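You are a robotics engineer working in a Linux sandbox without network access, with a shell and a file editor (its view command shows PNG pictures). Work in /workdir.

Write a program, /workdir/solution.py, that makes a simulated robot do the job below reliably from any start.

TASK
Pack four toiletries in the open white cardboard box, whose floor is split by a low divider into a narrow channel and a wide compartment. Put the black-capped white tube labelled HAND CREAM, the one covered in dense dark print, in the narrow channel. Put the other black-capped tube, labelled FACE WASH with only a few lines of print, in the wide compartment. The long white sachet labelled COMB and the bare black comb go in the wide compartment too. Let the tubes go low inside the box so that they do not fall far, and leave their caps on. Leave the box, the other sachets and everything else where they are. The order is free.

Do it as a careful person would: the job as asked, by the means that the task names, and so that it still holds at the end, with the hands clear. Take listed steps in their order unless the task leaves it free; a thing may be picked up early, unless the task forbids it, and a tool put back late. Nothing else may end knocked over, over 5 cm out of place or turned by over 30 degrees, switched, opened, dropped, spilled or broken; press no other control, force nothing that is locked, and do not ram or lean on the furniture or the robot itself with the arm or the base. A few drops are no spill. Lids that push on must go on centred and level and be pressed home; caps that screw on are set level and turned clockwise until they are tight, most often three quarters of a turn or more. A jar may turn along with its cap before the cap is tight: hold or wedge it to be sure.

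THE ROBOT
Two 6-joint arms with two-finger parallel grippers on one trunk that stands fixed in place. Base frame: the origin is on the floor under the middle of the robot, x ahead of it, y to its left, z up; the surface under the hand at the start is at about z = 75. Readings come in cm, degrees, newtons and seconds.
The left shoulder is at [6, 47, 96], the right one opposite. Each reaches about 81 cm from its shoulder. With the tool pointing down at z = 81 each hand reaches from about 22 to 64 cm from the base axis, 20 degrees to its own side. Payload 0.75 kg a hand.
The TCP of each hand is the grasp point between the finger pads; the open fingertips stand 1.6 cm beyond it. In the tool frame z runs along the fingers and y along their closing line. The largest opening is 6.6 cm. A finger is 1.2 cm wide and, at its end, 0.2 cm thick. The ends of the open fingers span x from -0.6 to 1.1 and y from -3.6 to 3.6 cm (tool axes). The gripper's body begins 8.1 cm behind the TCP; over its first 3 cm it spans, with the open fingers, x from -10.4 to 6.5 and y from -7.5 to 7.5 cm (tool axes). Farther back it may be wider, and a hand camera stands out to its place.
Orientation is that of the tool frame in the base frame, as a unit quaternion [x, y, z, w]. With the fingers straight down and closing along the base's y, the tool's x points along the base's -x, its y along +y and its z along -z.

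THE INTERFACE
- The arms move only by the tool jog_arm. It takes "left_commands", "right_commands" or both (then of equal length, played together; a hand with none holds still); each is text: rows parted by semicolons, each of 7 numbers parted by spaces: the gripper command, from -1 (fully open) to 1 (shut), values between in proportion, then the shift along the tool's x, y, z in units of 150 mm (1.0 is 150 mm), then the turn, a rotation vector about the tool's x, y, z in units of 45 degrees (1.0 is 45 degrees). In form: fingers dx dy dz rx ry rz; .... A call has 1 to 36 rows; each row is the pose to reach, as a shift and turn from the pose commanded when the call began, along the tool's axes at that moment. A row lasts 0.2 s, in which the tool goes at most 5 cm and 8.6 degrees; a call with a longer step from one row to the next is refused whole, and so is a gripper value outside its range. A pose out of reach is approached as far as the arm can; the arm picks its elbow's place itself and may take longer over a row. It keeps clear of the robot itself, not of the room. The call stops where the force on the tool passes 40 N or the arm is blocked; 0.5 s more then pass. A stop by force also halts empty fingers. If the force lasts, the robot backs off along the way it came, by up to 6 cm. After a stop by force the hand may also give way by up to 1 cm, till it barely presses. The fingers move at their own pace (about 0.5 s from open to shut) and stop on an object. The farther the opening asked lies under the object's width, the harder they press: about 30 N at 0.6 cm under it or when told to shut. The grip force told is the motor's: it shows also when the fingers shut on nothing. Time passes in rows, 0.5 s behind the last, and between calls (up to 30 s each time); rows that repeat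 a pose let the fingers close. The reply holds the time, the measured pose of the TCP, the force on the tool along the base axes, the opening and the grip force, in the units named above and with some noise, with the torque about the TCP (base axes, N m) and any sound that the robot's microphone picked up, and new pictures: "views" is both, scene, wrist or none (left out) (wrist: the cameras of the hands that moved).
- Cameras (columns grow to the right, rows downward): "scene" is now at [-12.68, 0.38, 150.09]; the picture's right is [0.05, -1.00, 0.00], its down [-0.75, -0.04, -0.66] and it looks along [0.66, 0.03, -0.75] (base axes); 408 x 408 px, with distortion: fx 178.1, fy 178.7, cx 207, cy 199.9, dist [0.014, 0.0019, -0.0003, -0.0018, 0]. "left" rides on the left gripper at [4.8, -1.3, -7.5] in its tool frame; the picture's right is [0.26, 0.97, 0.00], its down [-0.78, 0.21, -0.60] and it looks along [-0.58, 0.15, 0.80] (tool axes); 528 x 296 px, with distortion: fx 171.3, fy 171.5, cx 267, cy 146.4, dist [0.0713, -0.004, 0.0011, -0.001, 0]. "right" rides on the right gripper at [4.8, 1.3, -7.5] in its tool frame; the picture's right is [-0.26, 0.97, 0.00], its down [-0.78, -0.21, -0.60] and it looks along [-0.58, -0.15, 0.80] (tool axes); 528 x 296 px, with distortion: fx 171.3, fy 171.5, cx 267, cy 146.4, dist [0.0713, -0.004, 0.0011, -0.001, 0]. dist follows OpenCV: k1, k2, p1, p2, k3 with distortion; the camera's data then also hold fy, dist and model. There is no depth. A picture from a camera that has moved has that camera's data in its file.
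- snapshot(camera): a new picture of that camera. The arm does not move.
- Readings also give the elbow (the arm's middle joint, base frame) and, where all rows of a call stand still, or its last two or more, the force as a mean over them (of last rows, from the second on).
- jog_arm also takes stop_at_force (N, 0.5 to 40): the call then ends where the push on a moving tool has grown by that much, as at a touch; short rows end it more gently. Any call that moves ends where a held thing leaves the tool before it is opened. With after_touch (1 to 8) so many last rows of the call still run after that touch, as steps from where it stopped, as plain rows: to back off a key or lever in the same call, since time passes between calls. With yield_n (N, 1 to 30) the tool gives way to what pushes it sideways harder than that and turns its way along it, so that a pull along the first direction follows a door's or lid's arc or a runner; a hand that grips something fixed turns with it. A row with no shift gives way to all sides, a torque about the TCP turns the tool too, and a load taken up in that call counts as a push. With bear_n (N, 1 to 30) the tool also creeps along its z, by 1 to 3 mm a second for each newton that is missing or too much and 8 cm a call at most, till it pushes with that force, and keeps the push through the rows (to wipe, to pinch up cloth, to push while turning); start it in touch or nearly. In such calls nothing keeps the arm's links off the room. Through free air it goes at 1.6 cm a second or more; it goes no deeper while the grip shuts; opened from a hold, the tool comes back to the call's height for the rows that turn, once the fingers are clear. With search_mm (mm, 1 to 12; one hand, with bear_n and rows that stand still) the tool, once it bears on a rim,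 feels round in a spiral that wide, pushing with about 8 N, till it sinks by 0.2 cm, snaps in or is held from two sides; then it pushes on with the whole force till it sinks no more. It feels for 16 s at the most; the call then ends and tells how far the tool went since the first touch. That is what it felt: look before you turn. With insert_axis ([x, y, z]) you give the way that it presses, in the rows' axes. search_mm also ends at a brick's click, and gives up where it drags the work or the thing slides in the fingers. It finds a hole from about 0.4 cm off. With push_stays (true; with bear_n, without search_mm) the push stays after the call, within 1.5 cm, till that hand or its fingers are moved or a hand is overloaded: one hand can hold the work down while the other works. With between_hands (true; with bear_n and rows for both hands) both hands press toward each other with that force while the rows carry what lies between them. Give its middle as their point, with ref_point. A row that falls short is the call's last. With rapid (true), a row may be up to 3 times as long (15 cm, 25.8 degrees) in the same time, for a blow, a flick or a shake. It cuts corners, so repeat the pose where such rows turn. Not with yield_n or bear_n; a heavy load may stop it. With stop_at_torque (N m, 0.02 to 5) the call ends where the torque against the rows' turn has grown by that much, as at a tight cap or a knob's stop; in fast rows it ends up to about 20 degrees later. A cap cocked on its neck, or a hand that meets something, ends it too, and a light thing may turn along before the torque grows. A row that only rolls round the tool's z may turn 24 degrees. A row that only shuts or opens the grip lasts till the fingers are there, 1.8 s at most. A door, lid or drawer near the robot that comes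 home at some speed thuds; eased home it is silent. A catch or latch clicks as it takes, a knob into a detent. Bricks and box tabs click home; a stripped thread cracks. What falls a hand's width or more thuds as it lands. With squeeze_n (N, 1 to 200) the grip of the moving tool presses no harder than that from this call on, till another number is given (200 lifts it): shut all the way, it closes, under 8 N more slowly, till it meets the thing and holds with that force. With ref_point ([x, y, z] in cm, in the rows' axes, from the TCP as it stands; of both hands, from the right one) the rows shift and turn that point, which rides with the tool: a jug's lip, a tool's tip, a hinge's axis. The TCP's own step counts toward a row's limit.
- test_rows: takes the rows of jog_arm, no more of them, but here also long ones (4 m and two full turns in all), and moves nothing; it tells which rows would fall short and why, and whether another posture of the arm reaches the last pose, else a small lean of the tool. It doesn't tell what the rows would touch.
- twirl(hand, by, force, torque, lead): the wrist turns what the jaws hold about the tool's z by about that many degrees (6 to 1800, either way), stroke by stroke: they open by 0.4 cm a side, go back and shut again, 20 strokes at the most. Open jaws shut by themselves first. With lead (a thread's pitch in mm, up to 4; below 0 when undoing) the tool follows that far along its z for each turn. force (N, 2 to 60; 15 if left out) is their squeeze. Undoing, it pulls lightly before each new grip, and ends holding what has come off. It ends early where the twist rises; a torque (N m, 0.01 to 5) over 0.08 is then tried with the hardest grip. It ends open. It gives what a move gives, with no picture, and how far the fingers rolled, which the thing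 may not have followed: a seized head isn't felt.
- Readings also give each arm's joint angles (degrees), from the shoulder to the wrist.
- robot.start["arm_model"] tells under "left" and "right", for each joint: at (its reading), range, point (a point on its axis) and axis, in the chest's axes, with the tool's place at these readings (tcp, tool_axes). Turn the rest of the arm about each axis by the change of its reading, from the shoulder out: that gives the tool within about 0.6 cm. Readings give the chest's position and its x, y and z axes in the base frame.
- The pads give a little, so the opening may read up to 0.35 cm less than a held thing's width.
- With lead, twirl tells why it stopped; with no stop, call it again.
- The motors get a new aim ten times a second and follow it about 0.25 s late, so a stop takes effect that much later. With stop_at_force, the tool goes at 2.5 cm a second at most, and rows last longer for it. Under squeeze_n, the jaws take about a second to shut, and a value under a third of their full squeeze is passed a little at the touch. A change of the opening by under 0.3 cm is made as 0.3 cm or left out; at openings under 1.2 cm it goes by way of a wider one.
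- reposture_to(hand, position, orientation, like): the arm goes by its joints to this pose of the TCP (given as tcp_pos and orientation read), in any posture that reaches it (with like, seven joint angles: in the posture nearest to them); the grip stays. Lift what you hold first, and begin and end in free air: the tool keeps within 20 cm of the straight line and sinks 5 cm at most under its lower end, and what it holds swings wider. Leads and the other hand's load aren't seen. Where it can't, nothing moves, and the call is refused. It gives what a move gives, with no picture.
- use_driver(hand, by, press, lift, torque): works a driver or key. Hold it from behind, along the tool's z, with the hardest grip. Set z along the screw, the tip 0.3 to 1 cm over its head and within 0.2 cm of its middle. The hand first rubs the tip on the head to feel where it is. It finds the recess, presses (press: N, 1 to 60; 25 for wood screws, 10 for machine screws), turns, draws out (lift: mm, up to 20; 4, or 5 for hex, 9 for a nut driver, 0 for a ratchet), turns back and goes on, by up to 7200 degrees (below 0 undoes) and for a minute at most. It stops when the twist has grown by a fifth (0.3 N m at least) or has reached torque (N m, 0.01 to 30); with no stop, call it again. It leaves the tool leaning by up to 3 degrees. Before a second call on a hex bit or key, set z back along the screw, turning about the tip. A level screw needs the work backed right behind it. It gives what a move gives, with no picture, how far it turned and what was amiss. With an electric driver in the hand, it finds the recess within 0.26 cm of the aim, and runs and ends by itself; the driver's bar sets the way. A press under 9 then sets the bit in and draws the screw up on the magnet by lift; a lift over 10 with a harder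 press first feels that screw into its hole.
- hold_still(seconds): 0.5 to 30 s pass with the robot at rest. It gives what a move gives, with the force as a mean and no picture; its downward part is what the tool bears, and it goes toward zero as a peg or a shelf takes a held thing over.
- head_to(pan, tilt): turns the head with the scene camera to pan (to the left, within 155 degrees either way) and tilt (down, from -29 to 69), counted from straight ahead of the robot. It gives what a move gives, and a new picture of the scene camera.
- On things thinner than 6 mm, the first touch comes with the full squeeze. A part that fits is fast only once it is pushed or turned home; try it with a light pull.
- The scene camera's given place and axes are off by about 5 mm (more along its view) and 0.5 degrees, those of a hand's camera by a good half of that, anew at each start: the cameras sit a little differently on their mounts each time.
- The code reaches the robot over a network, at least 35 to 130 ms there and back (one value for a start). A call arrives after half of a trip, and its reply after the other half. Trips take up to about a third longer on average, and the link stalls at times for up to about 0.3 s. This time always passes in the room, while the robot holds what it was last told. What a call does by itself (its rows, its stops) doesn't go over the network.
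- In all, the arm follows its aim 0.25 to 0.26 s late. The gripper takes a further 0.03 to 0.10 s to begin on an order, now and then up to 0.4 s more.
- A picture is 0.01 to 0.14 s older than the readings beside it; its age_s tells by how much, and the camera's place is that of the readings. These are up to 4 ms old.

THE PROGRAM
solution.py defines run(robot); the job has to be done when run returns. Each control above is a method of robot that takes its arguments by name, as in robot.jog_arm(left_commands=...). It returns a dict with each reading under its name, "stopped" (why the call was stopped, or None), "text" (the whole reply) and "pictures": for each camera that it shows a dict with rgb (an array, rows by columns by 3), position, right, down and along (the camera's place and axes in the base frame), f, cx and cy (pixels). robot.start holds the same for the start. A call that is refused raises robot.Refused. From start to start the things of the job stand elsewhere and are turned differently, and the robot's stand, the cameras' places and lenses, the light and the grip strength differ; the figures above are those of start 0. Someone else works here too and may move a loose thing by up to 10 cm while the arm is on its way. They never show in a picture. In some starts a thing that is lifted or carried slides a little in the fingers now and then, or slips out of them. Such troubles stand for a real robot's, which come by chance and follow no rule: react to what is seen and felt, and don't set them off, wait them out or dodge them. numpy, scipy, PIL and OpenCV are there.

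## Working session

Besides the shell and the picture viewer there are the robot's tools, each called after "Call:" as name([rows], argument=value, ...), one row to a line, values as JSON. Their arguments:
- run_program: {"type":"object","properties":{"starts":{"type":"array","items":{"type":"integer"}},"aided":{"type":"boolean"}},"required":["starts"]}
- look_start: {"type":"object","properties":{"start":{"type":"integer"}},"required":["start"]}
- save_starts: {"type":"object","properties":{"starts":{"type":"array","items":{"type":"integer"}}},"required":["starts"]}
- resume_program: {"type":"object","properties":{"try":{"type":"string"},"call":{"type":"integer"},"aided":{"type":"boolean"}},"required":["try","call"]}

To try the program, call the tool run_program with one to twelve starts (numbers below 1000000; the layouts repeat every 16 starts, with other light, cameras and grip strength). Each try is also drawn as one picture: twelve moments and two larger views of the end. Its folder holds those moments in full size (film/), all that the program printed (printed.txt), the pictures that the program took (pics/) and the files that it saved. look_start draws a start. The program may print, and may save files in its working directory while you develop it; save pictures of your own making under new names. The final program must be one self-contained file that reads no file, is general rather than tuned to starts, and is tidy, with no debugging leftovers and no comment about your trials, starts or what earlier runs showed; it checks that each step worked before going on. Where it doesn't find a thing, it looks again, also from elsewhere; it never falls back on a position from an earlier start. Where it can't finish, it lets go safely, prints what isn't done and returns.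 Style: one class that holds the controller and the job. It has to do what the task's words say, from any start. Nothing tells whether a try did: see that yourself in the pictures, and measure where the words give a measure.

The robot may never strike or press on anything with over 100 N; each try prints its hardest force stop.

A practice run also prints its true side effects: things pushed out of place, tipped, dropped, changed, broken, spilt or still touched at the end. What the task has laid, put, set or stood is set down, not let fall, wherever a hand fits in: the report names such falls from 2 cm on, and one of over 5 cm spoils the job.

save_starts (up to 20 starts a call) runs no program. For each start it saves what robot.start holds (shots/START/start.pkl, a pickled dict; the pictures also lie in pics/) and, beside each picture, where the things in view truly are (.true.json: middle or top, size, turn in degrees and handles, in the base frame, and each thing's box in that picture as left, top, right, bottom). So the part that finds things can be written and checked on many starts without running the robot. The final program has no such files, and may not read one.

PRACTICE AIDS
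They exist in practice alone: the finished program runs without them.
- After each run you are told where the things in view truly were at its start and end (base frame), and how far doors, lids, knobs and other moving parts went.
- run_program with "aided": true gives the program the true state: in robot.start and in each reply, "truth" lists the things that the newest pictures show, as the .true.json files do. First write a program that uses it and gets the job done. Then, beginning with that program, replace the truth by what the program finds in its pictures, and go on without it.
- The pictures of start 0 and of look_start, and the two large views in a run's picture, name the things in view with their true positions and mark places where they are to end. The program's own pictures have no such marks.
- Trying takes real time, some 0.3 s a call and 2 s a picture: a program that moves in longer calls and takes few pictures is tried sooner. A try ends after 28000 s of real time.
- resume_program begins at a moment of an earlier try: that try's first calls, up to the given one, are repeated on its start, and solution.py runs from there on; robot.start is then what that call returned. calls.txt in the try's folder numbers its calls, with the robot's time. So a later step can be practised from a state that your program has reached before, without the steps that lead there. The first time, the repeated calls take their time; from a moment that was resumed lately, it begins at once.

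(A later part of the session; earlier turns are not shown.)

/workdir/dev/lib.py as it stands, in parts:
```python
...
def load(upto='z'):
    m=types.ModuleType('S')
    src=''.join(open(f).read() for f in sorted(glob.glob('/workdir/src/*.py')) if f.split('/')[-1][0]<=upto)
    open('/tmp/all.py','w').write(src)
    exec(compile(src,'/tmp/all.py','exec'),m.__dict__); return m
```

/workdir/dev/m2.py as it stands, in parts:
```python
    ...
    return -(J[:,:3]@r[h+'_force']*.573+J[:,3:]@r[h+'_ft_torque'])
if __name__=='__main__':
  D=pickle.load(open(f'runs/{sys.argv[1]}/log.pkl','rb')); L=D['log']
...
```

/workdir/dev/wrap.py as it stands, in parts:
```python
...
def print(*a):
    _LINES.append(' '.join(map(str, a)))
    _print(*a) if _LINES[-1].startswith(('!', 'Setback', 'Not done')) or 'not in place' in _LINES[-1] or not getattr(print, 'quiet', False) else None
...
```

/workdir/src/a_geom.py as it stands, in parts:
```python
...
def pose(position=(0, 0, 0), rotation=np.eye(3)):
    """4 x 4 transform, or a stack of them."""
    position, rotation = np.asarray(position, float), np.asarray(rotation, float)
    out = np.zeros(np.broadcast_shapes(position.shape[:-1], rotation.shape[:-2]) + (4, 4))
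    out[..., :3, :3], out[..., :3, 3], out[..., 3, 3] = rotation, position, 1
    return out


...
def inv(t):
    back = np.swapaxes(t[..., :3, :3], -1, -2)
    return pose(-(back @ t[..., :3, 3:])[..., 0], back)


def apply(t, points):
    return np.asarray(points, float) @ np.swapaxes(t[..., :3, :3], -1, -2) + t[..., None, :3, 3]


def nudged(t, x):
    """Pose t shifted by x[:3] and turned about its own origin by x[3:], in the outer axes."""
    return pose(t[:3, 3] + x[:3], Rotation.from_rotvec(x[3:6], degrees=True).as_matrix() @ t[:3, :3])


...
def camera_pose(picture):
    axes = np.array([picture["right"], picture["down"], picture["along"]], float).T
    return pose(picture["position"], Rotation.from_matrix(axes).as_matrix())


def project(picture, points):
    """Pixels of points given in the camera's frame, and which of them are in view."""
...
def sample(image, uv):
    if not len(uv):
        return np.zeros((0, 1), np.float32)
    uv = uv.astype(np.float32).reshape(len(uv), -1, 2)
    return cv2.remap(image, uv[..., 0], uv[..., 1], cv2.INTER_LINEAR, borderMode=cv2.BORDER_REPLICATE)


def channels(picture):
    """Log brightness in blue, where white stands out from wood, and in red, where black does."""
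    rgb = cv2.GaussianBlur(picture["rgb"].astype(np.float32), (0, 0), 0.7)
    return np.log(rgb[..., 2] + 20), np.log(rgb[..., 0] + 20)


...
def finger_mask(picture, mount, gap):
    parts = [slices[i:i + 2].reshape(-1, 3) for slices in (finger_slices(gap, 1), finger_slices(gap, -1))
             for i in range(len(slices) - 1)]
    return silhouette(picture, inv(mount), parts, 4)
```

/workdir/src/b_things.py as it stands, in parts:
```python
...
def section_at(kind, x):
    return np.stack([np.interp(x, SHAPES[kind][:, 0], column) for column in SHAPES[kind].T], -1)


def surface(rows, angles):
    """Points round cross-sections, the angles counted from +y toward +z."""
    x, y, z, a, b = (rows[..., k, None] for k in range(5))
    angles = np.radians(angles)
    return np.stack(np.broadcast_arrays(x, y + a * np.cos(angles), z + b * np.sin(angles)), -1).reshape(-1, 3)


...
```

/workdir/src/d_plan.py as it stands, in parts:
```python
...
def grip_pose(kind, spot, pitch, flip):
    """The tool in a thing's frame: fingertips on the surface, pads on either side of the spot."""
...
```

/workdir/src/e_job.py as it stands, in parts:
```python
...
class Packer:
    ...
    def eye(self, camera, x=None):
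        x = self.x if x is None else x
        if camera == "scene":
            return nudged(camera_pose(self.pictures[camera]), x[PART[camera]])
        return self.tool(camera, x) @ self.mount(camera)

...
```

```bash
cd /workdir && sed -n 290,382p src/e_job.py; cat dev/wrap.py; cat dev/build.sh; ls dev runs
```

```text
        for _ in range(tries):
            miss = difference(goal, self.tool(hand))
            miss[2] -= np.clip(miss[2], -slack, slack)
            if np.linalg.norm(miss[:3]) < tolerance and np.linalg.norm(miss[3:]) < 2.5:
                break
            if np.linalg.norm(miss[:3]) > 2 or np.linalg.norm(miss[3:]) > 4:
                self.glide(hand, goal)
            else:
                self.correct(hand, nudged(self.tool(hand), miss))

    def feel_hold(self, hand):
        """Check by the fingers' gap that a load is still there."""
        for name in [name for name in self.holder if self.holder[name] == hand]:
            if self.gap(hand) < EMPTY_GAP:
                here = self.where(name)
                del self.holder[name]
                self.suppose(name, flat_pose(*here[:2, 3], yaw_of(here)))
                raise Setback(f"the {name} slipped out")

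    def carried_points(self, hand):
        loads = [apply(inv(self.grip(name)), HULLS[KIND[name]] - (0, 0, sag))
                 for name in self.holder if self.holder[name] == hand for sag in (0, SAG[KIND[name]])]
        return np.vstack([finger_points(OPEN)[::2], BODY[hand], *loads])

    def travel(self, hand, goal):
        """Rise as far as is needed to cross over to the goal, and come down on it."""
        for other in SIDE:
            if other != hand:
                self.park(other)
        start, points, box = self.tool(hand), self.carried_points(hand), self.where("box")
        routes = []
        for level in min(start[2, 3], goal[2, 3]) + np.arange(0, 34, 3):
            up, down = excess(level - start[2, 3]), excess(level - goal[2, 3])
            a, b = joints(hand, raised(hand, start, up)), joints(hand, raised(hand, goal, down))
            cross = forward(hand, np.linspace(a, b, int(np.abs(a - b).max() / 3) + 2))
            room = min(clearance(hand, cross, points, box).min(), apply(cross, points)[..., 2].min() - TABLE_Z - 1.5)
            routes.append((min(room, 2.5) - 0.001 * level, up, cross, down))
            if room >= 2.5:
                break
        _, up, cross, down = max(routes, key=lambda route: route[0])
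        path = [*raised(hand, start, np.arange(2, up, 2)), *cross, *raised(hand, goal, np.arange(0, down, 2)[::-1])]
        self.drive(hand, [self.needed_angles(hand, tool) for tool in path])

    def parking_pose(self, hand):
        return pose((27, 45 * SIDE[hand], 105), DOWN)

    def park(self, hand):
        if not self.parked[hand]:
            self.parked[hand] = True
            self.travel(hand, self.parking_pose(hand))
            self.parked[hand] = True

    def open_to(self, hand, gap):
        self.fingers[hand] = float(np.clip(1 - 2 * gap / OPEN, -1, 1))
        self.stand(hand, 2)

    # ------------------------------------------------------------ finding

    def begin(self):
        """Take both arms out of the scene camera's way."""
        for hand in SIDE:
            self.pictures[hand] = dict(self.pictures[hand], mount=inv(self.reading(hand)) @ camera_pose(self.pictures[hand]))
        for hand in SIDE:
            self.reposture(hand, joints(hand, self.parking_pose(hand)))
            self.parked[hand] = True

    def find_box(self):
        """Find the box in the head's view, turning the head if need be; what is in the box goes along with it."""
        for hand in SIDE:
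            self.park(hand)
        inside = {name: inv(self.where("box")) @ self.where(name) for name in self.packed}
        for pan, tilt in HEAD_POSES:
            self.update(self.robot.head_to(pan=pan, tilt=tilt))
            self.pictures["scene"] = self.now["pictures"]["scene"]
            self.doubt("scene", np.multiply(SPREAD["scene"], 0.3))
            score, x, y, yaw = search(self.pictures["scene"], inv(flat_pose(0, 0, 0)) @ self.eye("scene"), BOX_OUTLINE,
                                      (38, -28), (82, 38), np.arange(-45, 46, 3.0))[0]
            if score > 0.1 and self.observe_any("scene", "box", [flat_pose(x, y, yaw + half) for half in (0, 180)], None, 0.45):
                for name, here in inside.items():
                    self.suppose(name, self.where("box") @ here, IN_BOX)
                return
        raise Setback("the box is not to be seen")

    def sightings(self, camera, name):
        """Poses at which the last picture may show the thing, on the table or in the box, the clearest first."""
        picture, box, kind = self.pictures[camera], self.where("box"), KIND[name]
        eye, cover, edges = self.eye(camera), self.cover(camera, None), outline(kind, np.array([0, 0, 100.0]))[::2]
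        areas = [(flat_pose(0, 0, 0), (DECK_X, box[1, 3] - 42), (box[0, 3] + 12, box[1, 3] + 45),
                  box_mask(picture, inv(eye) @ box), FOUND[kind])]
        if camera != "scene":
            areas += [(box @ pose((0, 0, z)), -BOX_IN, BOX_IN, 1 - opening_mask(picture, inv(eye) @ box), FOUND_IN_BOX)
                      for z in (FLOOR, 2.0)]
        found = []


# ================= development wrapper
import pickle, time, traceback, sys


class _Log:
    def __init__(s, robot):
        s._r = robot; s.start = robot.start; s.Refused = robot.Refused; s.log = [('start', {}, robot.start)]
    def __getattr__(s, name):
        def call(**k):
            r = getattr(s._r, name)(**k)
            e = dict(r)
            if 'pictures' in r:
                e['pictures'] = {c: {**p, 'rgb': None} for c, p in r['pictures'].items()}
            s.log.append((name, k, e))
            return r
        return call


_print = print
_LINES = []
def print(*a):
    _LINES.append(' '.join(map(str, a)))
    _print(*a) if _LINES[-1].startswith(('!', 'Setback', 'Not done')) or 'not in place' in _LINES[-1] or not getattr(print, 'quiet', False) else None
def _note(*a):
    _LINES.append(' '.join(map(str, a)))


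class _Dev(Packer):
    TRUE = {'hand cream': 'hand cream tube', 'face wash': 'face wash tube', 'sachet': 'comb sachet', 'comb': 'comb', 'box': 'white box'}
    def __init__(s, robot):
        super().__init__(robot); s.ov = {}; s.moves = []; s.npic = {}
    def n(s): return len(s.robot.log) - 1
    def look(s, camera):
        super().look(camera); s.npic[camera] = s.n()
    def fit(s, camera, name):
        if camera == 'scene': s.npic[camera] = max(i for i, l in enumerate(s.robot.log) if l[0] == 'head_to')
        sup, x, cov = super().fit(camera, name)
        p = s.pictures[camera]; key = (s.npic.get(camera, 0), camera)
        if key not in s.ov:
            s.ov[key] = cv2.resize((255 * (p['rgb'][:, :, ::-1] / 255.) ** .7).astype(np.uint8), None, fx=2, fy=2, interpolation=cv2.INTER_CUBIC)
            cv2.putText(s.ov[key], str(key[0]), (8, 580), 0, 1.2, (0, 255, 255), 2)
        T = inv(s.eye(camera, x)) @ s.where(name, x)
        E = box_model(inv(T)[:3, 3]) if name == 'box' else outline(KIND[name], inv(T)[:3, 3], name in s.overturned)
        uv, ok = project(p, apply(T, E[:, :3])); ok &= sample(s.cover(camera, name), uv)[:, 0] < .5
        for q in uv[ok]:
            cv2.circle(s.ov[key], tuple(np.rint((q * 2 + .5) * 16).astype(int)), 26, (0, 0, 255) if sup < .6 else (255, 128, 0) if name == 'box' else (0, 255, 0), -1, cv2.LINE_AA, 4)
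        W = s.where(name, x)
        t = [t for t in s.now.get('truth', []) if t['name'] == s.TRUE[name]]
        c = apply(W, [(0, 0, {'tube': .9, 'sachet': .45, 'comb': .2}.get(KIND.get(name), 7.5))])[0]
        rel = difference(inv(s.eye(camera, x)) @ W, inv(s.eye(camera)) @ s.where(name))
        _note('  [%d] fit %s %s sup %.2f n %d' % (s.n(), camera, name, sup, ok.sum()), 'at', np.round(c, 2), round(yaw_of(W), 1),
              'moved %.2f %.1f' % (np.linalg.norm(rel[:3]), np.linalg.norm(rel[3:])),
              ('err %s tilt %s' % (np.round(c - t[0]['centre'], 2), t[0].get('tilt'))) if t else '', ('hand %s' % np.round(x[PART[name]], 1)) if name in s.holder else '')
        return sup, x, cov
    def send(s, hand, aims, *a, **k):
        q0 = s.angles(hand); c0 = s.command[hand]
        try:
            ok = super().send(hand, aims, *a, **k)
            if not ok: _note('  [%d] STOP' % s.n(), s.robot.log[-2][2]['stopped'], s.robot.log[-2][2][hand + '_joint angles'], 'reach' if 'out of reach' in s.robot.log[-2][2]['text'] else '')
            return ok
        finally:
            s.moves.append((hand, q0, c0, np.array(aims), s.angles(hand), s.n()))
    def settle(s, hand, goal, *a, **k):
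        n = s.n(); super().settle(hand, goal, *a, **k)
        _note('  [%d] settle %d calls, goal' % (s.n(), s.n() - n), np.round(goal[:3, 3], 1), 'miss', np.round(difference(s.tool(hand), goal), 2), 'F', s.now[hand + '_force'], 'gap', s.gap(hand), s.now[hand + '_grasp_force'])


def run(robot):
    np.set_printoptions(suppress=True, linewidth=200)
    log = _Log(robot); d = _Dev(log); t0 = time.process_time(); print.quiet = True
    try:
        d.run()
    except Exception:
        _note(traceback.format_exc()); _print('! CRASH', traceback.format_exc()[-600:])
    _note('offsets', np.round(d.x[PART['left joints']], 1), np.round(d.x[PART['right joints']], 1), 'leads', np.round(d.leads['left'], 1).tolist(), 'cpu %.0f' % (time.process_time() - t0))
    open('notes.txt', 'w').write('\n'.join(_LINES) + '\n')
    pickle.dump({'log': log.log, 'moves': d.moves}, open('log.pkl', 'wb'))
    for (n, c), im in d.ov.items():
        cv2.imwrite('ov_%03d_%s.jpg' % (n, c), im, [cv2.IMWRITE_JPEG_QUALITY, 85])
#!/bin/bash
cd /workdir
if [ "$1" = final ]; then cat src/*.py > solution.py; else cat src/*.py dev/wrap.py > solution.py; fi
python3 -c "import ast;ast.parse(open('solution.py').read())" && wc -l solution.py
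dev:
b1.py
base.py
build.sh
collect1.py
e1.py
e2.py
e3.py
ed.py
ev.py
f1.py
f2.py
fake.py
g1.py
held.py
j1.py
last.py
lib.py
m1.py
m2.py
mont.py
o1.py
opt1.py
ov.py
p1.py
raw.py
s1.py
s2.py
s3.py
t1.pkl
t1.py
t2.py
tr.py
vis.py
wrap.py
x1.py
x2.py
x3.py

runs:
002_start0
003_start8
004_start0
004_start4
004_start7
004_start9
005_start0
005_start4
005_start7
005_start9
006_start17
006_start18
006_start19
006_start21
006_start22
006_start24
006_start26
006_start27
006_start28
006_start29
006_start30
006_start31
007_start1
008_start1
009_start1
010_start1
011_start1
012_start1
013_start1
014_start1
014_start11
014_start12
014_start2
014_start3
014_start6
015_start1
016_start1
017_start1
018_start1
018_start11
018_start12
018_start14
018_start3
018_start6
019_start6
020_start11
021_start32
021_start34
021_start35
021_start36
021_start37
021_start38
021_start39
021_start40
021_start41
021_start42
021_start43
021_start44
```

```bash
cd /workdir && for f in ed.py raw.py held.py ev.py tr.py last.py; do echo "## $f"; cat dev/$f; done
```

```text
## ed.py
def sub(path, a, b):
    s=open(path).read(); assert s.count(a)==1,(path,a,s.count(a)); open(path,'w').write(s.replace(a,b))
def span(path, a, b, new):
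    s=open(path).read(); i=s.index(a); j=s.index(b,i) if b else len(s); open(path,'w').write(s[:i]+new+s[j:])
g,t,c,d,e=('/workdir/src/'+f for f in ('a_geom.py','b_things.py','c_arm.py','d_plan.py','e_job.py'))
## raw.py
import sys,glob,cv2,numpy as np
# raw.py scale run:call[:cam] ...
sc=float(sys.argv[1]); ims=[]
for a in sys.argv[2:]:
    run,n=a.split(':')[:2]
    f=[f for f in sorted(glob.glob(f'/workdir/runs/{run}/ov_%03d_*.jpg'%int(n)))][0]
    im=cv2.imread(f)
    if 'scene' in f: im=cv2.resize(im[280:530,190:636],(1056,592))
    ims.append(cv2.resize(im,None,fx=sc,fy=sc,interpolation=cv2.INTER_AREA))
c=min(len(ims),max(1,int(1.8/sc+.01)))
while len(ims)%c: ims.append(ims[0]*0)
cv2.imwrite('/workdir/pics/m.png',np.vstack([np.hstack(ims[i:i+c]) for i in range(0,len(ims),c)]))
## held.py
# truth of each held thing in the tool's frame, call by call
import pickle,sys,numpy as np
from scipy.spatial.transform import Rotation as R
np.set_printoptions(suppress=True,linewidth=220)
for run in sys.argv[1:]:
    L=pickle.load(open(f'{run}/log.pkl','rb'))['log']; print(run)
    cur=None; out=[]
    for i,(n,k,r) in enumerate(L):
        if 'left_tcp_pos' not in r: continue
        hs=[h for h in('left','right') if r[h+'_grasp_force']>5]
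        if not hs:
            if out: print('  ',cur,' '.join(out)); out=[]
            cur=None; continue
        h=hs[0]; p=np.array(r[h+'_tcp_pos']); M=R.from_quat(r[h+'_orientation']).as_matrix()
        T=[t for t in r.get('truth',[]) if t['name'] in('hand cream tube','face wash tube','comb','comb sachet')]
        if not T: continue
        if cur is None: cur=min(T,key=lambda t:np.linalg.norm(t['centre']-p))['name']
        t=[t for t in T if t['name']==cur]
        if t:
            c=M.T@(t[0]['centre']-p); s='%.1f,%.1f/%.2f'%(c[0],c[2],r[h+'_finger_gap'])
            if 'corners' in t[0]:
                z=np.array(t[0]['corners'])[:,2]; s+='/d%.0f'%(z.max()-z.min())
            if not out or 'views' in k or r['stopped']: out.append(f'[{i}]'+s)
## ev.py
# things that moved while no hand was near, and drops at release
import pickle,sys,numpy as np
N={'hand cream tube':'HC','face wash tube':'FW','comb':'CB','comb sachet':'SA','white box':'BOX'}
for run in sys.argv[1:]:
    L=pickle.load(open(f'{run}/log.pkl','rb'))['log']; last={}; out=[]; held=False; prev=None
    for i,(n,k,r) in enumerate(L):
        if 'left_tcp_pos' not in r: continue
        now=max(r['left_grasp_force'],r['right_grasp_force'])>5
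        for t in r.get('truth',[]):
            if t['name'] not in N: continue
            c=np.array(t['centre']); nm=N[t['name']]
            if nm in last:
                c0,h0,j=last[nm]; d=np.linalg.norm(c-c0)
                near=min(np.linalg.norm(c0-r[h+'_tcp_pos']) for h in('left','right'))
                if h0 and not now and j==i-1 and near<10: out.append(f'{nm}v{c0[2]-c[2]:.1f}')
                elif not h0 and not now and d>(1.2 if nm!='BOX' else .4): out.append(f'<<{nm} [{j}-{i}] {np.round(c-c0,1).tolist()}>>')
            last[nm]=(c,now,i)
        if r.get('stopped'): out.append(f'STOP[{i}]{r["stopped"][15:60]}')
    print(run[5:],' '.join(out))
## tr.py
import pickle,sys
run,name,hand,a,b=sys.argv[1:6]
L=pickle.load(open(f'/workdir/runs/{run}/log.pkl','rb'))['log']
for i in range(int(a),min(int(b)+1,len(L))):
    n,k,r=L[i]
    if hand+'_tcp_pos' not in r: continue
    t=[t for t in r.get('truth',[]) if name==t['name']]
    print(i,n[:3],r['time_s'],r[hand+'_tcp_pos'],r[hand+'_finger_gap'],r[hand+'_grasp_force'],r['stopped'],t and {a:v for a,v in t[0].items() if a in('centre','corners','yaw','tilt','foot_top_z')}, [l for l in r['text'].split('\n') if 'sound' in l or 'heard' in l])
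## last.py
import sys,glob,cv2,numpy as np
ims=[]
for run in sorted(glob.glob(f'/workdir/runs/{sys.argv[1]}_start*')):
    f=[f for f in sorted(glob.glob(run+'/pics/*.png')) if 'scene' not in f][-1]
    im=cv2.imread(f); im=(255*(im/255.)**.7).astype(np.uint8)[:,40:-40]
    cv2.putText(im,run.split('start')[1],(8,285),0,.8,(0,255,255),2); ims.append(im)
while len(ims)%4: ims.append(ims[0]*0)
cv2.imwrite('/workdir/pics/m.png',np.vstack([np.hstack(ims[i:i+4]) for i in range(0,len(ims),4)]))
```

```bash
cd /workdir && ls runs/021_start35/pics | head -40 | tr '\n' ' '; echo; cut -c1-170 runs/021_start35/notes.txt | sed -n 1,60p; cat dev/base.py | head -30
```

```text
000_left.json 000_left.png 000_right.json 000_right.png 000_scene.json 000_scene.png 003_scene.json 003_scene.png 005_left.json 005_left.png 008_left.json 008_left.png 011_left.json 011_left.png 013_left.json 013_left.png 016_left.json 016_left.png 018_left.json 018_left.png 024_left.json 024_left.png 027_left.json 027_left.png 030_left.json 030_left.png 037_left.json 037_left.png 040_left.json 040_left.png 044_right.json 044_right.png 047_right.json 047_right.png 049_right.json 049_right.png 052_right.json 052_right.png 059_right.json 059_right.png 
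  [3] fit scene box sup 0.71 n 508 at [60.79 -0.94 82.5 ] -3.3 moved 0.92 0.3  
  [3] fit scene box sup 0.60 n 510 at [60.89 -0.99 82.5 ] 177.1 moved 0.86 0.3  
sightings scene hand cream [[0.89, 42.1, 3.26, 180.0], [0.81, 31.3, 14.06, 0.0], [0.44, 36.1, -7.24, 275.0]]
sightings scene face wash [[0.89, 42.1, 3.26, 180.0], [0.81, 31.3, 14.06, 0.0], [0.44, 36.1, -7.24, 275.0]]
sightings scene sachet [[0.98, 36.4, -7.54, 90.0], [0.52, 37.3, -3.04, 75.0], [0.41, 37.0, 9.26, 115.0]]
sightings scene comb [[0.97, 43.9, -28.84, 335.0], [0.5, 67.9, 43.76, 225.0], [0.49, 41.8, 0.86, 0.0]]
  [5] fit left box sup 0.89 n 457 at [60.92 -0.59 82.5 ] -3.4 moved 1.32 1.4 err [-0.28 -0.59  0.  ] tilt 0 
  [7] fit left box sup 0.77 n 312 at [60.77 -0.49 82.5 ] -3.2 moved 0.14 0.5 err [-0.43 -0.49  0.  ] tilt 0 
  [9] fit left box sup 0.98 n 48 at [60.83 -0.6  82.5 ] -3.2 moved 0.23 0.2 err [-0.37 -0.6   0.  ] tilt 0 
  [9] fit left hand cream sup 0.78 n 99 at [41.78  3.77 75.9 ] 177.2 moved 0.66 2.8 err [  9.78 -11.23   0.  ] tilt 86 
  [9] fit left hand cream sup 0.43 n 99 at [41.21  3.76 75.9 ] 2.9 moved 1.11 2.9 err [  9.21 -11.24   0.  ] tilt 86 
  [11] fit left box sup 0.96 n 24 at [60.88 -0.59 82.5 ] -3.2 moved 0.07 0.1 err [-0.32 -0.59 -0.  ] tilt 0 
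  [11] fit left face wash sup 0.84 n 99 at [31.72 14.74 75.89] -0.6 moved 0.87 0.8 err [-10.28  10.64  -0.01] tilt 86 
  [11] fit left face wash sup 0.47 n 88 at [31.19 14.8  75.9 ] 171.8 moved 0.78 8.3 err [-10.81  10.7   -0.  ] tilt 86 
{'hand cream': 0.025755999609827995, 'face wash': 0.10455340892076492}
hand cream left 7.32 [ 3.4 -0.5  0. ] [ -0.3   9.9   1.  -53.1  16.3   0. ]
  [13] fit left hand cream sup 0.98 n 59 at [31.78 14.66 75.89] -0.8 moved 0.12 0.2 err [-0.22 -0.34 -0.01] tilt 86 
  [14] settle 1 calls, goal [35.4 14.6 80.6] miss [ 0.07  0.    0.26 -0.3  -0.3   0.43] F [3.4, -2.8, 5.7] gap 5.4 0.1
  [15] fit left hand cream sup 1.00 n 57 at [31.84 14.69 75.89] -0.7 moved 0.08 0.1 err [-0.16 -0.31 -0.01] tilt 86 
  [16] settle 1 calls, goal [35.5 14.6 78.1] miss [-0.05  0.03  0.18 -0.08  0.08  0.03] F [3.2, -3.1, 5.7] gap 5.4 0.1
down [-0.15  0.06 -0.06  0.14 -0.15 -0.32]
gap 3.04 3.6203585169877726 [-0.13 -0.05 -0.06 -0.09 -0.37 -0.44]
  [20] fit left hand cream sup 0.64 n 38 at [32.02 14.86 81.3 ] -2.7 moved 0.88 8.0 err [ 0.02 -0.14 -0.8 ] tilt 86 hand [-0.1  0.2  0.3 -0.8 -7.7  1.8]
  [20] fit left hand cream sup 0.68 n 38 at [31.84 14.9  80.69] -3.5 moved 1.04 9.2 err [-0.16 -0.1  -1.41] tilt 86 hand [ 0.5  0.2  0.1 -2.6  8.7  1.5]
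  [20] fit left hand cream sup 0.66 n 38 at [31.87 14.89 81.13] -3.0 moved 0.43 3.3 err [-0.13 -0.11 -0.97] tilt 86 hand [ 0.2  0.2  0.2 -1.4  2.4  1.8]
  [20] fit left hand cream sup 0.87 n 38 at [32.26 14.79 81.31] -3.3 moved 1.95 19.1 err [ 0.26 -0.21 -0.79] tilt 86 hand [ -0.4   0.1   0.5   1.8 -18.9   2.3]
  [20] fit left hand cream sup 0.58 n 35 at [32.56 14.77 83.54] -2.2 moved 0.96 9.5 err [ 0.56 -0.23  1.44] tilt 86 hand [-0.8  0.1 -0.2 -0.  -9.5  1.2]
hand cream cost 7.12 [  0.4   9.9   0.9 -55.3  14.2   0. ]
  [22] fit left hand cream sup 0.90 n 39 at [59.2  10.9  97.46] -1.8 moved 0.09 0.6 err [ 0.7  -0.   -0.44] tilt 138 hand [-0.1  0.   0.1  0.4  0.4 -0.1]
  [22] fit left box sup 0.72 n 39 at [60.77 -0.59 82.5 ] -3.2 moved 0.22 0.3 err [-0.43 -0.59 -0.  ] tilt 0 
hand cream cost 7.04 [  0.5   9.9   0.9 -55.   13.6   0. ]
  [23] settle 1 calls, goal [60.6 10.1 99.1] miss [-0.12 -0.06  1.45 -0.41 -0.24 -0.67] F [-22.7, 22.2, -5.3] gap 3.04 26.8
  [25] fit left hand cream sup 0.56 n 40 at [61.01  9.7  86.72] -4.4 moved 0.45 4.7 err [ 1.11  0.1  -0.58] tilt 137 hand [ 0.1  0.   0.2 -0.2 -4.6 -0.9]
  [25] fit left hand cream sup 0.72 n 44 at [61.83  9.98 86.04] -30.2 moved 1.25 5.7 err [ 1.93  0.38 -1.26] tilt 137 hand [ 0.9  0.1  0.4  0.2  5.6 -1. ]
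  [25] fit left hand cream sup 0.64 n 39 at [60.96  9.74 86.56] -7.5 moved 0.74 6.7 err [ 1.06  0.14 -0.74] tilt 137 hand [ 0.4  0.   0.1 -0.3  6.6 -0.6]
  [25] fit left hand cream sup 0.43 n 38 at [60.28  9.4  87.52] 1.8 moved 0.61 5.7 err [ 0.38 -0.2   0.22] tilt 137 hand [-0.4  0.  -0.1 -0.9 -5.5 -0.8]
  [25] fit left hand cream sup 0.35 n 37 at [60.01  9.22 88.09] 4.7 moved 1.14 12.1 err [ 0.11 -0.38  0.79] tilt 137 hand [ -0.8  -0.   -0.2  -1.6 -12.   -1. ]
  [25] fit left box sup 0.63 n 30 at [60.77 -0.58 82.5 ] -3.2 moved 0.03 0.1 err [-0.43 -0.58 -0.  ] tilt 0 
hand cream cost 7.03 [ -2.6   9.9  -1.  -50.4   0.6   0. ]
  [26] settle 1 calls, goal [59.5  9.3 85.9] miss [-0.02 -0.11  0.31 -0.38 -0.48  0.34] F [-29.2, 21.3, -2.2] gap 3.04 26.3
down [-0.08  0.01 -0.52 -0.39 -0.24 -0.73]
  [30] fit left box sup 0.91 n 169 at [60.74 -0.56 82.5 ] -3.2 moved 0.21 0.3 err [-0.46 -0.56 -0.  ] tilt 0 
  [30] fit left hand cream sup 0.91 n 43 at [57.75  9.65 76.06] 1.3 moved 1.00 5.5 err [ 0.05 -0.55 -0.24] tilt 86 
  [32] fit left box sup 0.74 n 39 at [60.8  -0.61 82.5 ] -3.2 moved 0.33 0.3 err [-0.4  -0.61  0.  ] tilt 0 
  [32] fit left sachet sup 0.90 n 136 at [36.45 -7.33 75.43] 89.4 moved 0.33 0.9 err [-0.55 -0.33 -0.07] tilt 0 
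sachet right 2.14 [ 0.  24.3  0. ] [ 0.1 -1.7  0.7 -0.  25.1  0. ]
  [35] fit right box sup 0.83 n 474 at [61.01 -0.38 82.5 ] -2.9 moved 1.99 2.1 err [-0.19 -0.38  0.  ] tilt 0 
  [37] fit right box sup 0.78 n 316 at [61.14 -0.25 82.5 ] -2.7 moved 0.34 0.4 err [-0.06 -0.25  0.  ] tilt 0 
  [39] fit right sachet sup 0.86 n 77 at [37.04 -7.33 75.44] 90.1 moved 0.42 0.3 err [ 0.04 -0.33 -0.06] tilt 0 
  [40] settle 1 calls, goal [37.  -7.6 80.8] miss [-0.09 -0.12 -0.17 -0.36  0.38 -0.05] F [-1.1, -0.6, 5.1] gap 3.59 0.0
  [41] fit right sachet sup 0.86 n 72 at [37.07 -7.45 75.44] 89.8 moved 0.15 0.3 err [ 0.07 -0.45 -0.06] tilt 0 
  [43] settle 2 calls, goal [37.1 -7.8 78.3] miss [-0.   -0.1   0.46 -0.46  0.05 -0.32] F [0.4, 0.7, 4.6] gap 3.59 0.1
down [ 0.12  0.    0.23 -0.12 -0.73 -0.48]
gap 0.27 5.44 [-0.14  0.26  0.24  0.12 -0.8  -0.59]
sachet cost 2.18 [ 0.  -2.1  0.  -0.  25.4  0. ]
  [49] fit right box sup 0.93 n 91 at [61.12 -0.27 82.5 ] -2.6 moved 0.33 0.5 err [-0.08 -0.27  0.  ] tilt 0 
sachet cost 2.15 [ 0.1 -2.1  0.   0.  25.2  0. ]
  [49] settle 0 calls, goal [59.6 -4.1 92.7] miss [-0.19 -0.03  2.54  0.69 -0.69 -0.16] F [0.3, -0.2, 5.1] gap 0.25 5.1
  [51] fit right box sup 0.79 n 95 at [61.2  -0.18 82.5 ] -2.5 moved 0.07 0.4 err [ 0.   -0.18  0.  ] tilt 0 
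sachet cost 2.2 [ 0.  -2.2  0.   0.  25.6  0. ]
import numpy as np, pickle, cv2
from scipy.spatial.transform import Rotation as Rot

DOWN = np.diag([-1.,1,-1])
def rz(a): return Rot.from_euler('z',a,degrees=True).as_matrix()
def rx(a): return Rot.from_euler('x',a,degrees=True).as_matrix()
def ry(a): return Rot.from_euler('y',a,degrees=True).as_matrix()
def rv(v): return Rot.from_rotvec(np.asarray(v,float),degrees=True).as_matrix()
def ik(h,p,R):
    s=1 if h=='left' else -1
    w=np.asarray(p)-19.98*R[:,2]-[6,47*s,96]
    d=np.linalg.norm(w); phi=np.degrees(np.arctan2(w[1],w[0]))
    a,b=30.585,30.
    if d>60.4: return None
    el=np.degrees(np.arctan2(w[2],np.hypot(w[0],w[1])))
    A=np.degrees(np.arccos((a*a+d*d-b*b)/(2*a*d))); E=np.degrees(np.arccos((a*a+b*b-d*d)/(2*a*b)))
    q2=90-11.227-el-A; q4=11.227+180-E
    M=(rz(phi)@ry(q2+q4-90)).T@R@np.array([[0,0,-1],[0,1,0],[1,0,0.]])
    q5,q6,q7=Rot.from_matrix(M).as_euler('XYX',degrees=True)
    return np.array([-s*phi,q2,0,q4,-s*q5,q6,-s*q7])
def ok(h,p,R):
    q=ik(h,p,R)
    return q is not None and q[3]>20 and q[1]<68 and abs(q[4])<100 and q[5]<123 and abs(q[6])<172

class Ctl:
    def __init__(s, robot):
        s.r=robot; s.last=robot.start; s.log=[('start',robot.start)]
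        s.cmd={h:s.pose(h) for h in ('left','right')}
        s.grip={'left':-1,'right':-1}
    def pose(s,h):
```

```bash
cd /workdir && cat > dev/h1.py <<'EOF'
# in-hand pictures: how alike are they inside the held thing's outline
import sys,glob,re,json,pickle
exec(''.join(open(f).read() for f in sorted(glob.glob('/workdir/src/*.py'))))
np.set_printoptions(suppress=True,linewidth=200)
def load(run):
    L=pickle.load(open(f'{run}/log.pkl','rb'))['log']
    files=sorted(f for f in glob.glob(run+'/pics/*.png') if not f.split('/')[-1].startswith('000') and 'scene' not in f)
    calls=[i for i,l in enumerate(L) if l[1].get('views')=='wrist']
    assert len(files)==len(calls)
    out={}
    for f,i in zip(files,calls):
        r=L[i][2]; h=list(r['pictures'])[0]; p=dict(r['pictures'][h]); p['rgb']=cv2.imread(f)[:,:,::-1].copy()
        T=pose(r[h+'_tcp_pos'],Rotation.from_quat(r[h+'_orientation']).as_matrix())
        p['mount']=inv(T)@camera_pose(p); p['gap']=r[h+'_finger_gap']; p['hand']=h; out[i]=p
    return out
def holds(run):
    P=load(run); grip=None; cur=None; out=[]
    for l in open(run+'/notes.txt'):
        m=re.match(r'(hand cream|face wash|sachet|comb) (left|right) [\d.-]+ \[([^\]]*)\]',l)
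        if m: name=m[1]; grip=[float(v) for v in m[3].split()]; cur=None
        if l.startswith('relay'): grip=None
        m=re.match(r'\s+\[(\d+)\] fit (left|right) (hand cream|face wash|comb) .* hand \[',l)
        if m and grip:
            if cur is None: cur=(name,grip,{}); out.append(cur)
            cur[2][int(m[1])]=P[int(m[1])]
    return out
if __name__=='__main__':
    ims=[]
    for run in sys.argv[1:]:
        for name,grip,ps in holds(run):
            if name=='comb': continue
            row=[]
            for n,p in list(ps.items())[:3]:
                im=(255*(p['rgb'][:,:,::-1]/255.)**.7).astype(np.uint8)
                cv2.putText(im,f'{run[-2:]} {n}',(130,20),0,.6,(0,255,255),2)
                row.append(im[:,120:410])
            ims.append(np.hstack(row))
    while len(ims)%2: ims.append(ims[0]*0)
    cv2.imwrite('pics/m.png',np.vstack([np.hstack(ims[i:i+2]) for i in range(0,len(ims),2)]))
EOF
python3 dev/h1.py runs/021_start3[2467]
```

```text
(no output)
```

View /workdir/pics/m.png

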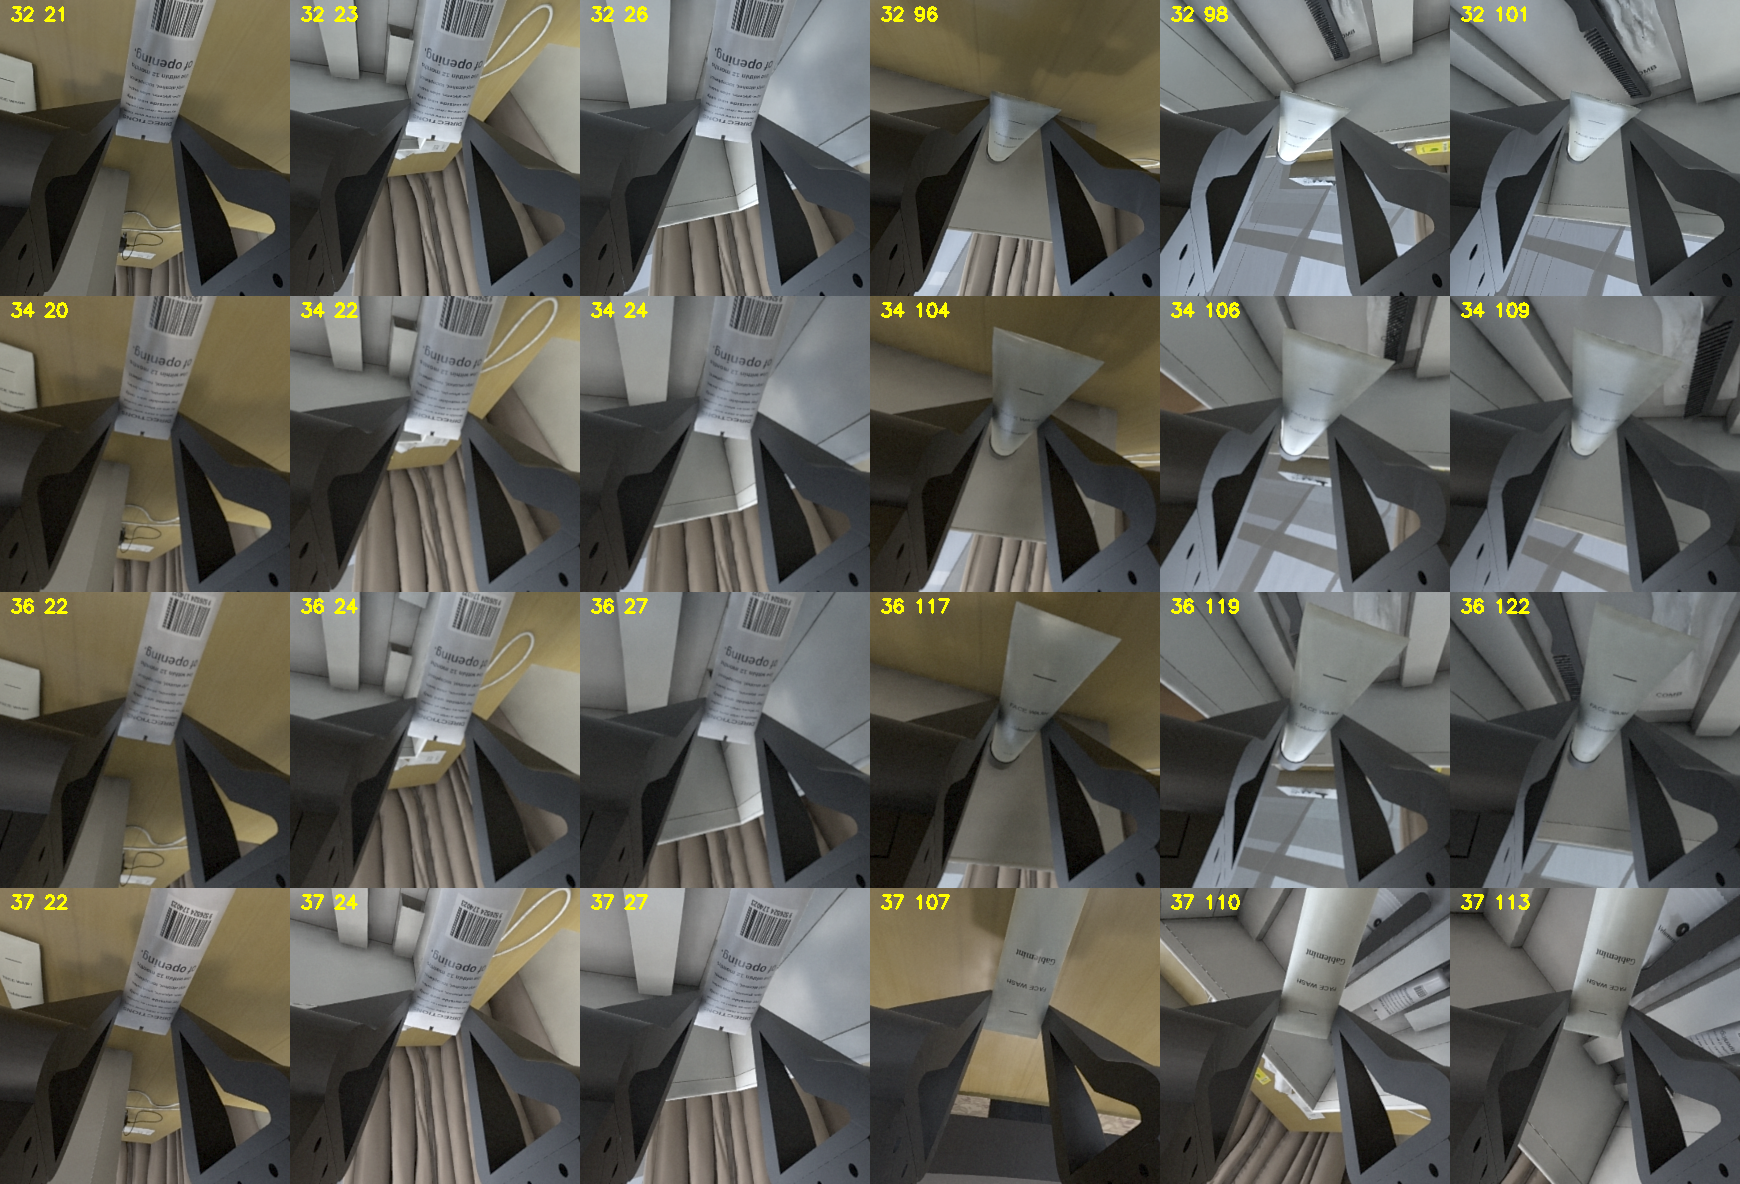

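```bash
cd /workdir && cat > dev/h2.py <<'EOF'
exec(open('dev/h1.py').read().split("if __name__")[0])
def inkmap(p):
    f=channels(p)[1]
    return cv2.GaussianBlur(cv2.morphologyEx(f,cv2.MORPH_BLACKHAT,np.ones((9,9),np.uint8)),(0,0),1.0)
PTS=surface(section_at("tube", np.linspace(-3.6, 4.4, 160)), np.linspace(55, 125, 25))
def face(p,T):
    uv,seen=project(p,apply(inv(p['mount'])@T,PTS))
    seen&=sample(finger_mask(p,p['mount'],p['gap']),uv)[:,0]<.5
    return sample(inkmap(p),uv)[:,0],seen
def ncc(a,b):
    ok=a[1]&b[1]
    return np.corrcoef(a[0][ok],b[0][ok])[0,1] if ok.sum()>50 else 0
for run in sys.argv[1:]:
    for name,grip,ps in holds(run):
        if name=='comb': continue
        T=inv(grip_pose('tube',*grip)); ps=list(ps.values()); ref=face(ps[0],T)
        out=[]
        for p in ps[1:3]:
            out.append('%.2f'%ncc(ref,face(p,T)))
        p=ps[-1]
        alt=[ncc(ref,face(p,nudged(np.eye(4),np.array(x,float))@T)) for x in ([.15,0,0,0,0,0],[.3,0,0,0,0,0],[.6,0,0,0,0,0],[0,0,.3,0,0,0],[0,0,0,0,5,0],[0,0,0,0,10,0],[0,0,0,0,20,0],[0,0,0,0,-10,0],[0,0,0,0,-20,0])]
        print(run[-6:],name[:4],grip,out,np.round(alt,2))
EOF
python3 dev/h2.py runs/021_start* runs/018_start*
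```

```text
tart32 hand [3.4, 11.6, 0.0] ['0.90', '0.89'] [ 0.25  0.2  -0.2   0.42  0.48  0.36  0.24  0.27  0.28]
tart32 face [2.9, 42.0, 1.0] ['0.13', '0.82'] [ 0.79  0.39 -0.14  0.55 -0.07  0.11  0.17 -0.21  0.12]
tart34 hand [3.4, 11.7, 0.0] ['0.88', '0.92'] [ 0.27  0.22 -0.17  0.52  0.4   0.36  0.2   0.27  0.27]
tart34 face [-0.3, 41.0, 1.0] ['0.56', '0.68'] [ 0.34  0.08 -0.1   0.22  0.16 -0.01  0.01 -0.17 -0.15]
tart35 hand [3.4, -0.5, 0.0] ['0.94', '0.93'] [ 0.46  0.09 -0.02  0.73  0.58  0.2   0.05  0.7   0.61]
tart35 face [3.4, 12.0, 0.0] ['0.97', '0.97'] [ 0.27 -0.1  -0.13  0.63  0.38 -0.01  0.01  0.25  0.04]
tart36 hand [3.4, 3.3, 0.0] ['0.94', '0.94'] [ 0.33  0.13 -0.11  0.68  0.53  0.07 -0.08  0.51  0.42]
tart36 face [-1.0, 29.7, 1.0] ['0.64', '0.64'] [ 0.09 -0.09 -0.12  0.15  0.34  0.12 -0.03  0.03 -0.02]
tart37 hand [3.3, 13.2, 0.0] ['0.95', '0.94'] [ 0.48  0.29 -0.1   0.69  0.35  0.28  0.06  0.26  0.18]
tart37 face [3.3, 0.9, 0.0] ['0.94', '0.90'] [ 0.33 -0.11 -0.13  0.72  0.56  0.07 -0.06  0.71  0.62]
tart38 face [1.2, 21.2, 1.0] ['0.70', '0.82'] [ 0.45  0.06 -0.06  0.31  0.59  0.34  0.12  0.06  0.09]
tart39 hand [3.4, 10.8, 0.0] ['0.78', '0.78'] [ 0.14  0.11 -0.23  0.33  0.38  0.13  0.1   0.14  0.04]
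tart39 face [-0.5, 41.2, 1.0] ['0.45', '0.40'] [ 0.16 -0.05 -0.1   0.15  0.28  0.18 -0.05 -0.06 -0.14]
tart40 hand [3.4, 3.8, 0.0] ['0.93', '0.87'] [ 0.41  0.16 -0.1   0.59  0.59  0.27 -0.04  0.51  0.36]
tart40 face [-0.7, 29.6, 1.0] ['0.84', '0.83'] [ 0.12 -0.1  -0.13  0.18  0.47  0.17  0.06  0.   -0.04]
tart41 hand [3.4, 13.1, 0.0] ['0.87', '0.88'] [ 0.41  0.27 -0.05  0.55  0.49  0.16  0.1   0.24  0.12]
tart41 face [0.0, 34.8, 1.0] ['0.60', '0.66'] [ 0.32  0.07 -0.03  0.31  0.52  0.38  0.01 -0.04 -0.08]
tart42 hand [3.1, 14.0, 0.0] ['0.81', '0.85'] [ 0.61  0.33 -0.07  0.67  0.43  0.15 -0.01  0.37  0.12]
tart42 face [-0.0, 32.7, 1.0] ['0.62', '0.62'] [ 0.27 -0.    0.01  0.24  0.39  0.2  -0.04 -0.01 -0.1 ]
tart43 hand [3.4, 3.3, 0.0] ['0.93', '0.86'] [ 0.1   0.1  -0.38  0.44  0.72  0.19 -0.01  0.4   0.34]
tart43 face [-0.7, 32.2, 1.0] ['0.63', '0.69'] [ 0.27 -0.11 -0.11  0.37  0.12 -0.01 -0.12  0.05  0.02]
tart44 hand [3.4, 12.0, 0.0] ['0.87', '0.86'] [ 0.18  0.18 -0.22  0.38  0.41  0.34  0.27  0.2   0.22]
tart44 face [3.0, 15.6, 0.0] ['0.91', '0.87'] [ 0.49 -0.03 -0.09  0.8   0.12 -0.04  0.3   0.22 -0.  ]
start1 hand [3.4, 2.8, 0.0] ['0.80', '0.86'] [ 0.51  0.08  0.02  0.68  0.5   0.16 -0.12  0.56  0.47]
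start1 face [0.5, -8.2, 0.0] ['0.91', '0.93'] [ 0.39 -0.08 -0.15  0.31  0.83  0.62  0.13  0.76  0.47]
tart11 hand [3.4, 4.1, 0.0] ['0.73', '0.80'] [ 0.49 -0.04 -0.1   0.79  0.36  0.22  0.21  0.7   0.48]
tart11 face [0.2, 25.4, 1.0] ['0.67', '0.72'] [ 0.33 -0.07 -0.17  0.24  0.42  0.19 -0.09  0.32  0.2 ]
tart12 hand [3.4, 11.9, 0.0] ['0.92', '0.86'] [ 0.38  0.16 -0.15  0.54  0.36  0.37  0.22  0.29  0.2 ]
tart12 face [3.0, 11.8, 0.0] ['0.80', '0.96'] [ 0.27 -0.05 -0.1   0.62  0.4   0.03  0.03  0.27  0.06]
tart14 hand [3.4, 5.9, 0.0] ['0.89', '0.88'] [ 0.18  0.05 -0.25  0.49  0.46  0.15  0.09  0.32  0.14]
tart14 face [-0.1, 34.2, 1.0] ['0.39', '0.82'] [ 0.42  0.08 -0.06  0.29  0.4   0.11  0.04  0.03  0.03]
start3 hand [3.4, 1.5, 0.0] ['0.88', '0.87'] [ 0.25 -0.18 -0.06  0.62  0.49  0.04  0.05  0.55  0.42]
start3 face [3.2, 13.1, 0.0] ['0.89', '0.76'] [ 0.41 -0.07 -0.07  0.74  0.1  -0.04  0.15  0.22 -0.01]
start6 face [0.0, -6.0, 0.0] ['0.96', '0.93'] [ 0.64  0.05 -0.12  0.42  0.78  0.48  0.06  0.67  0.31]
```

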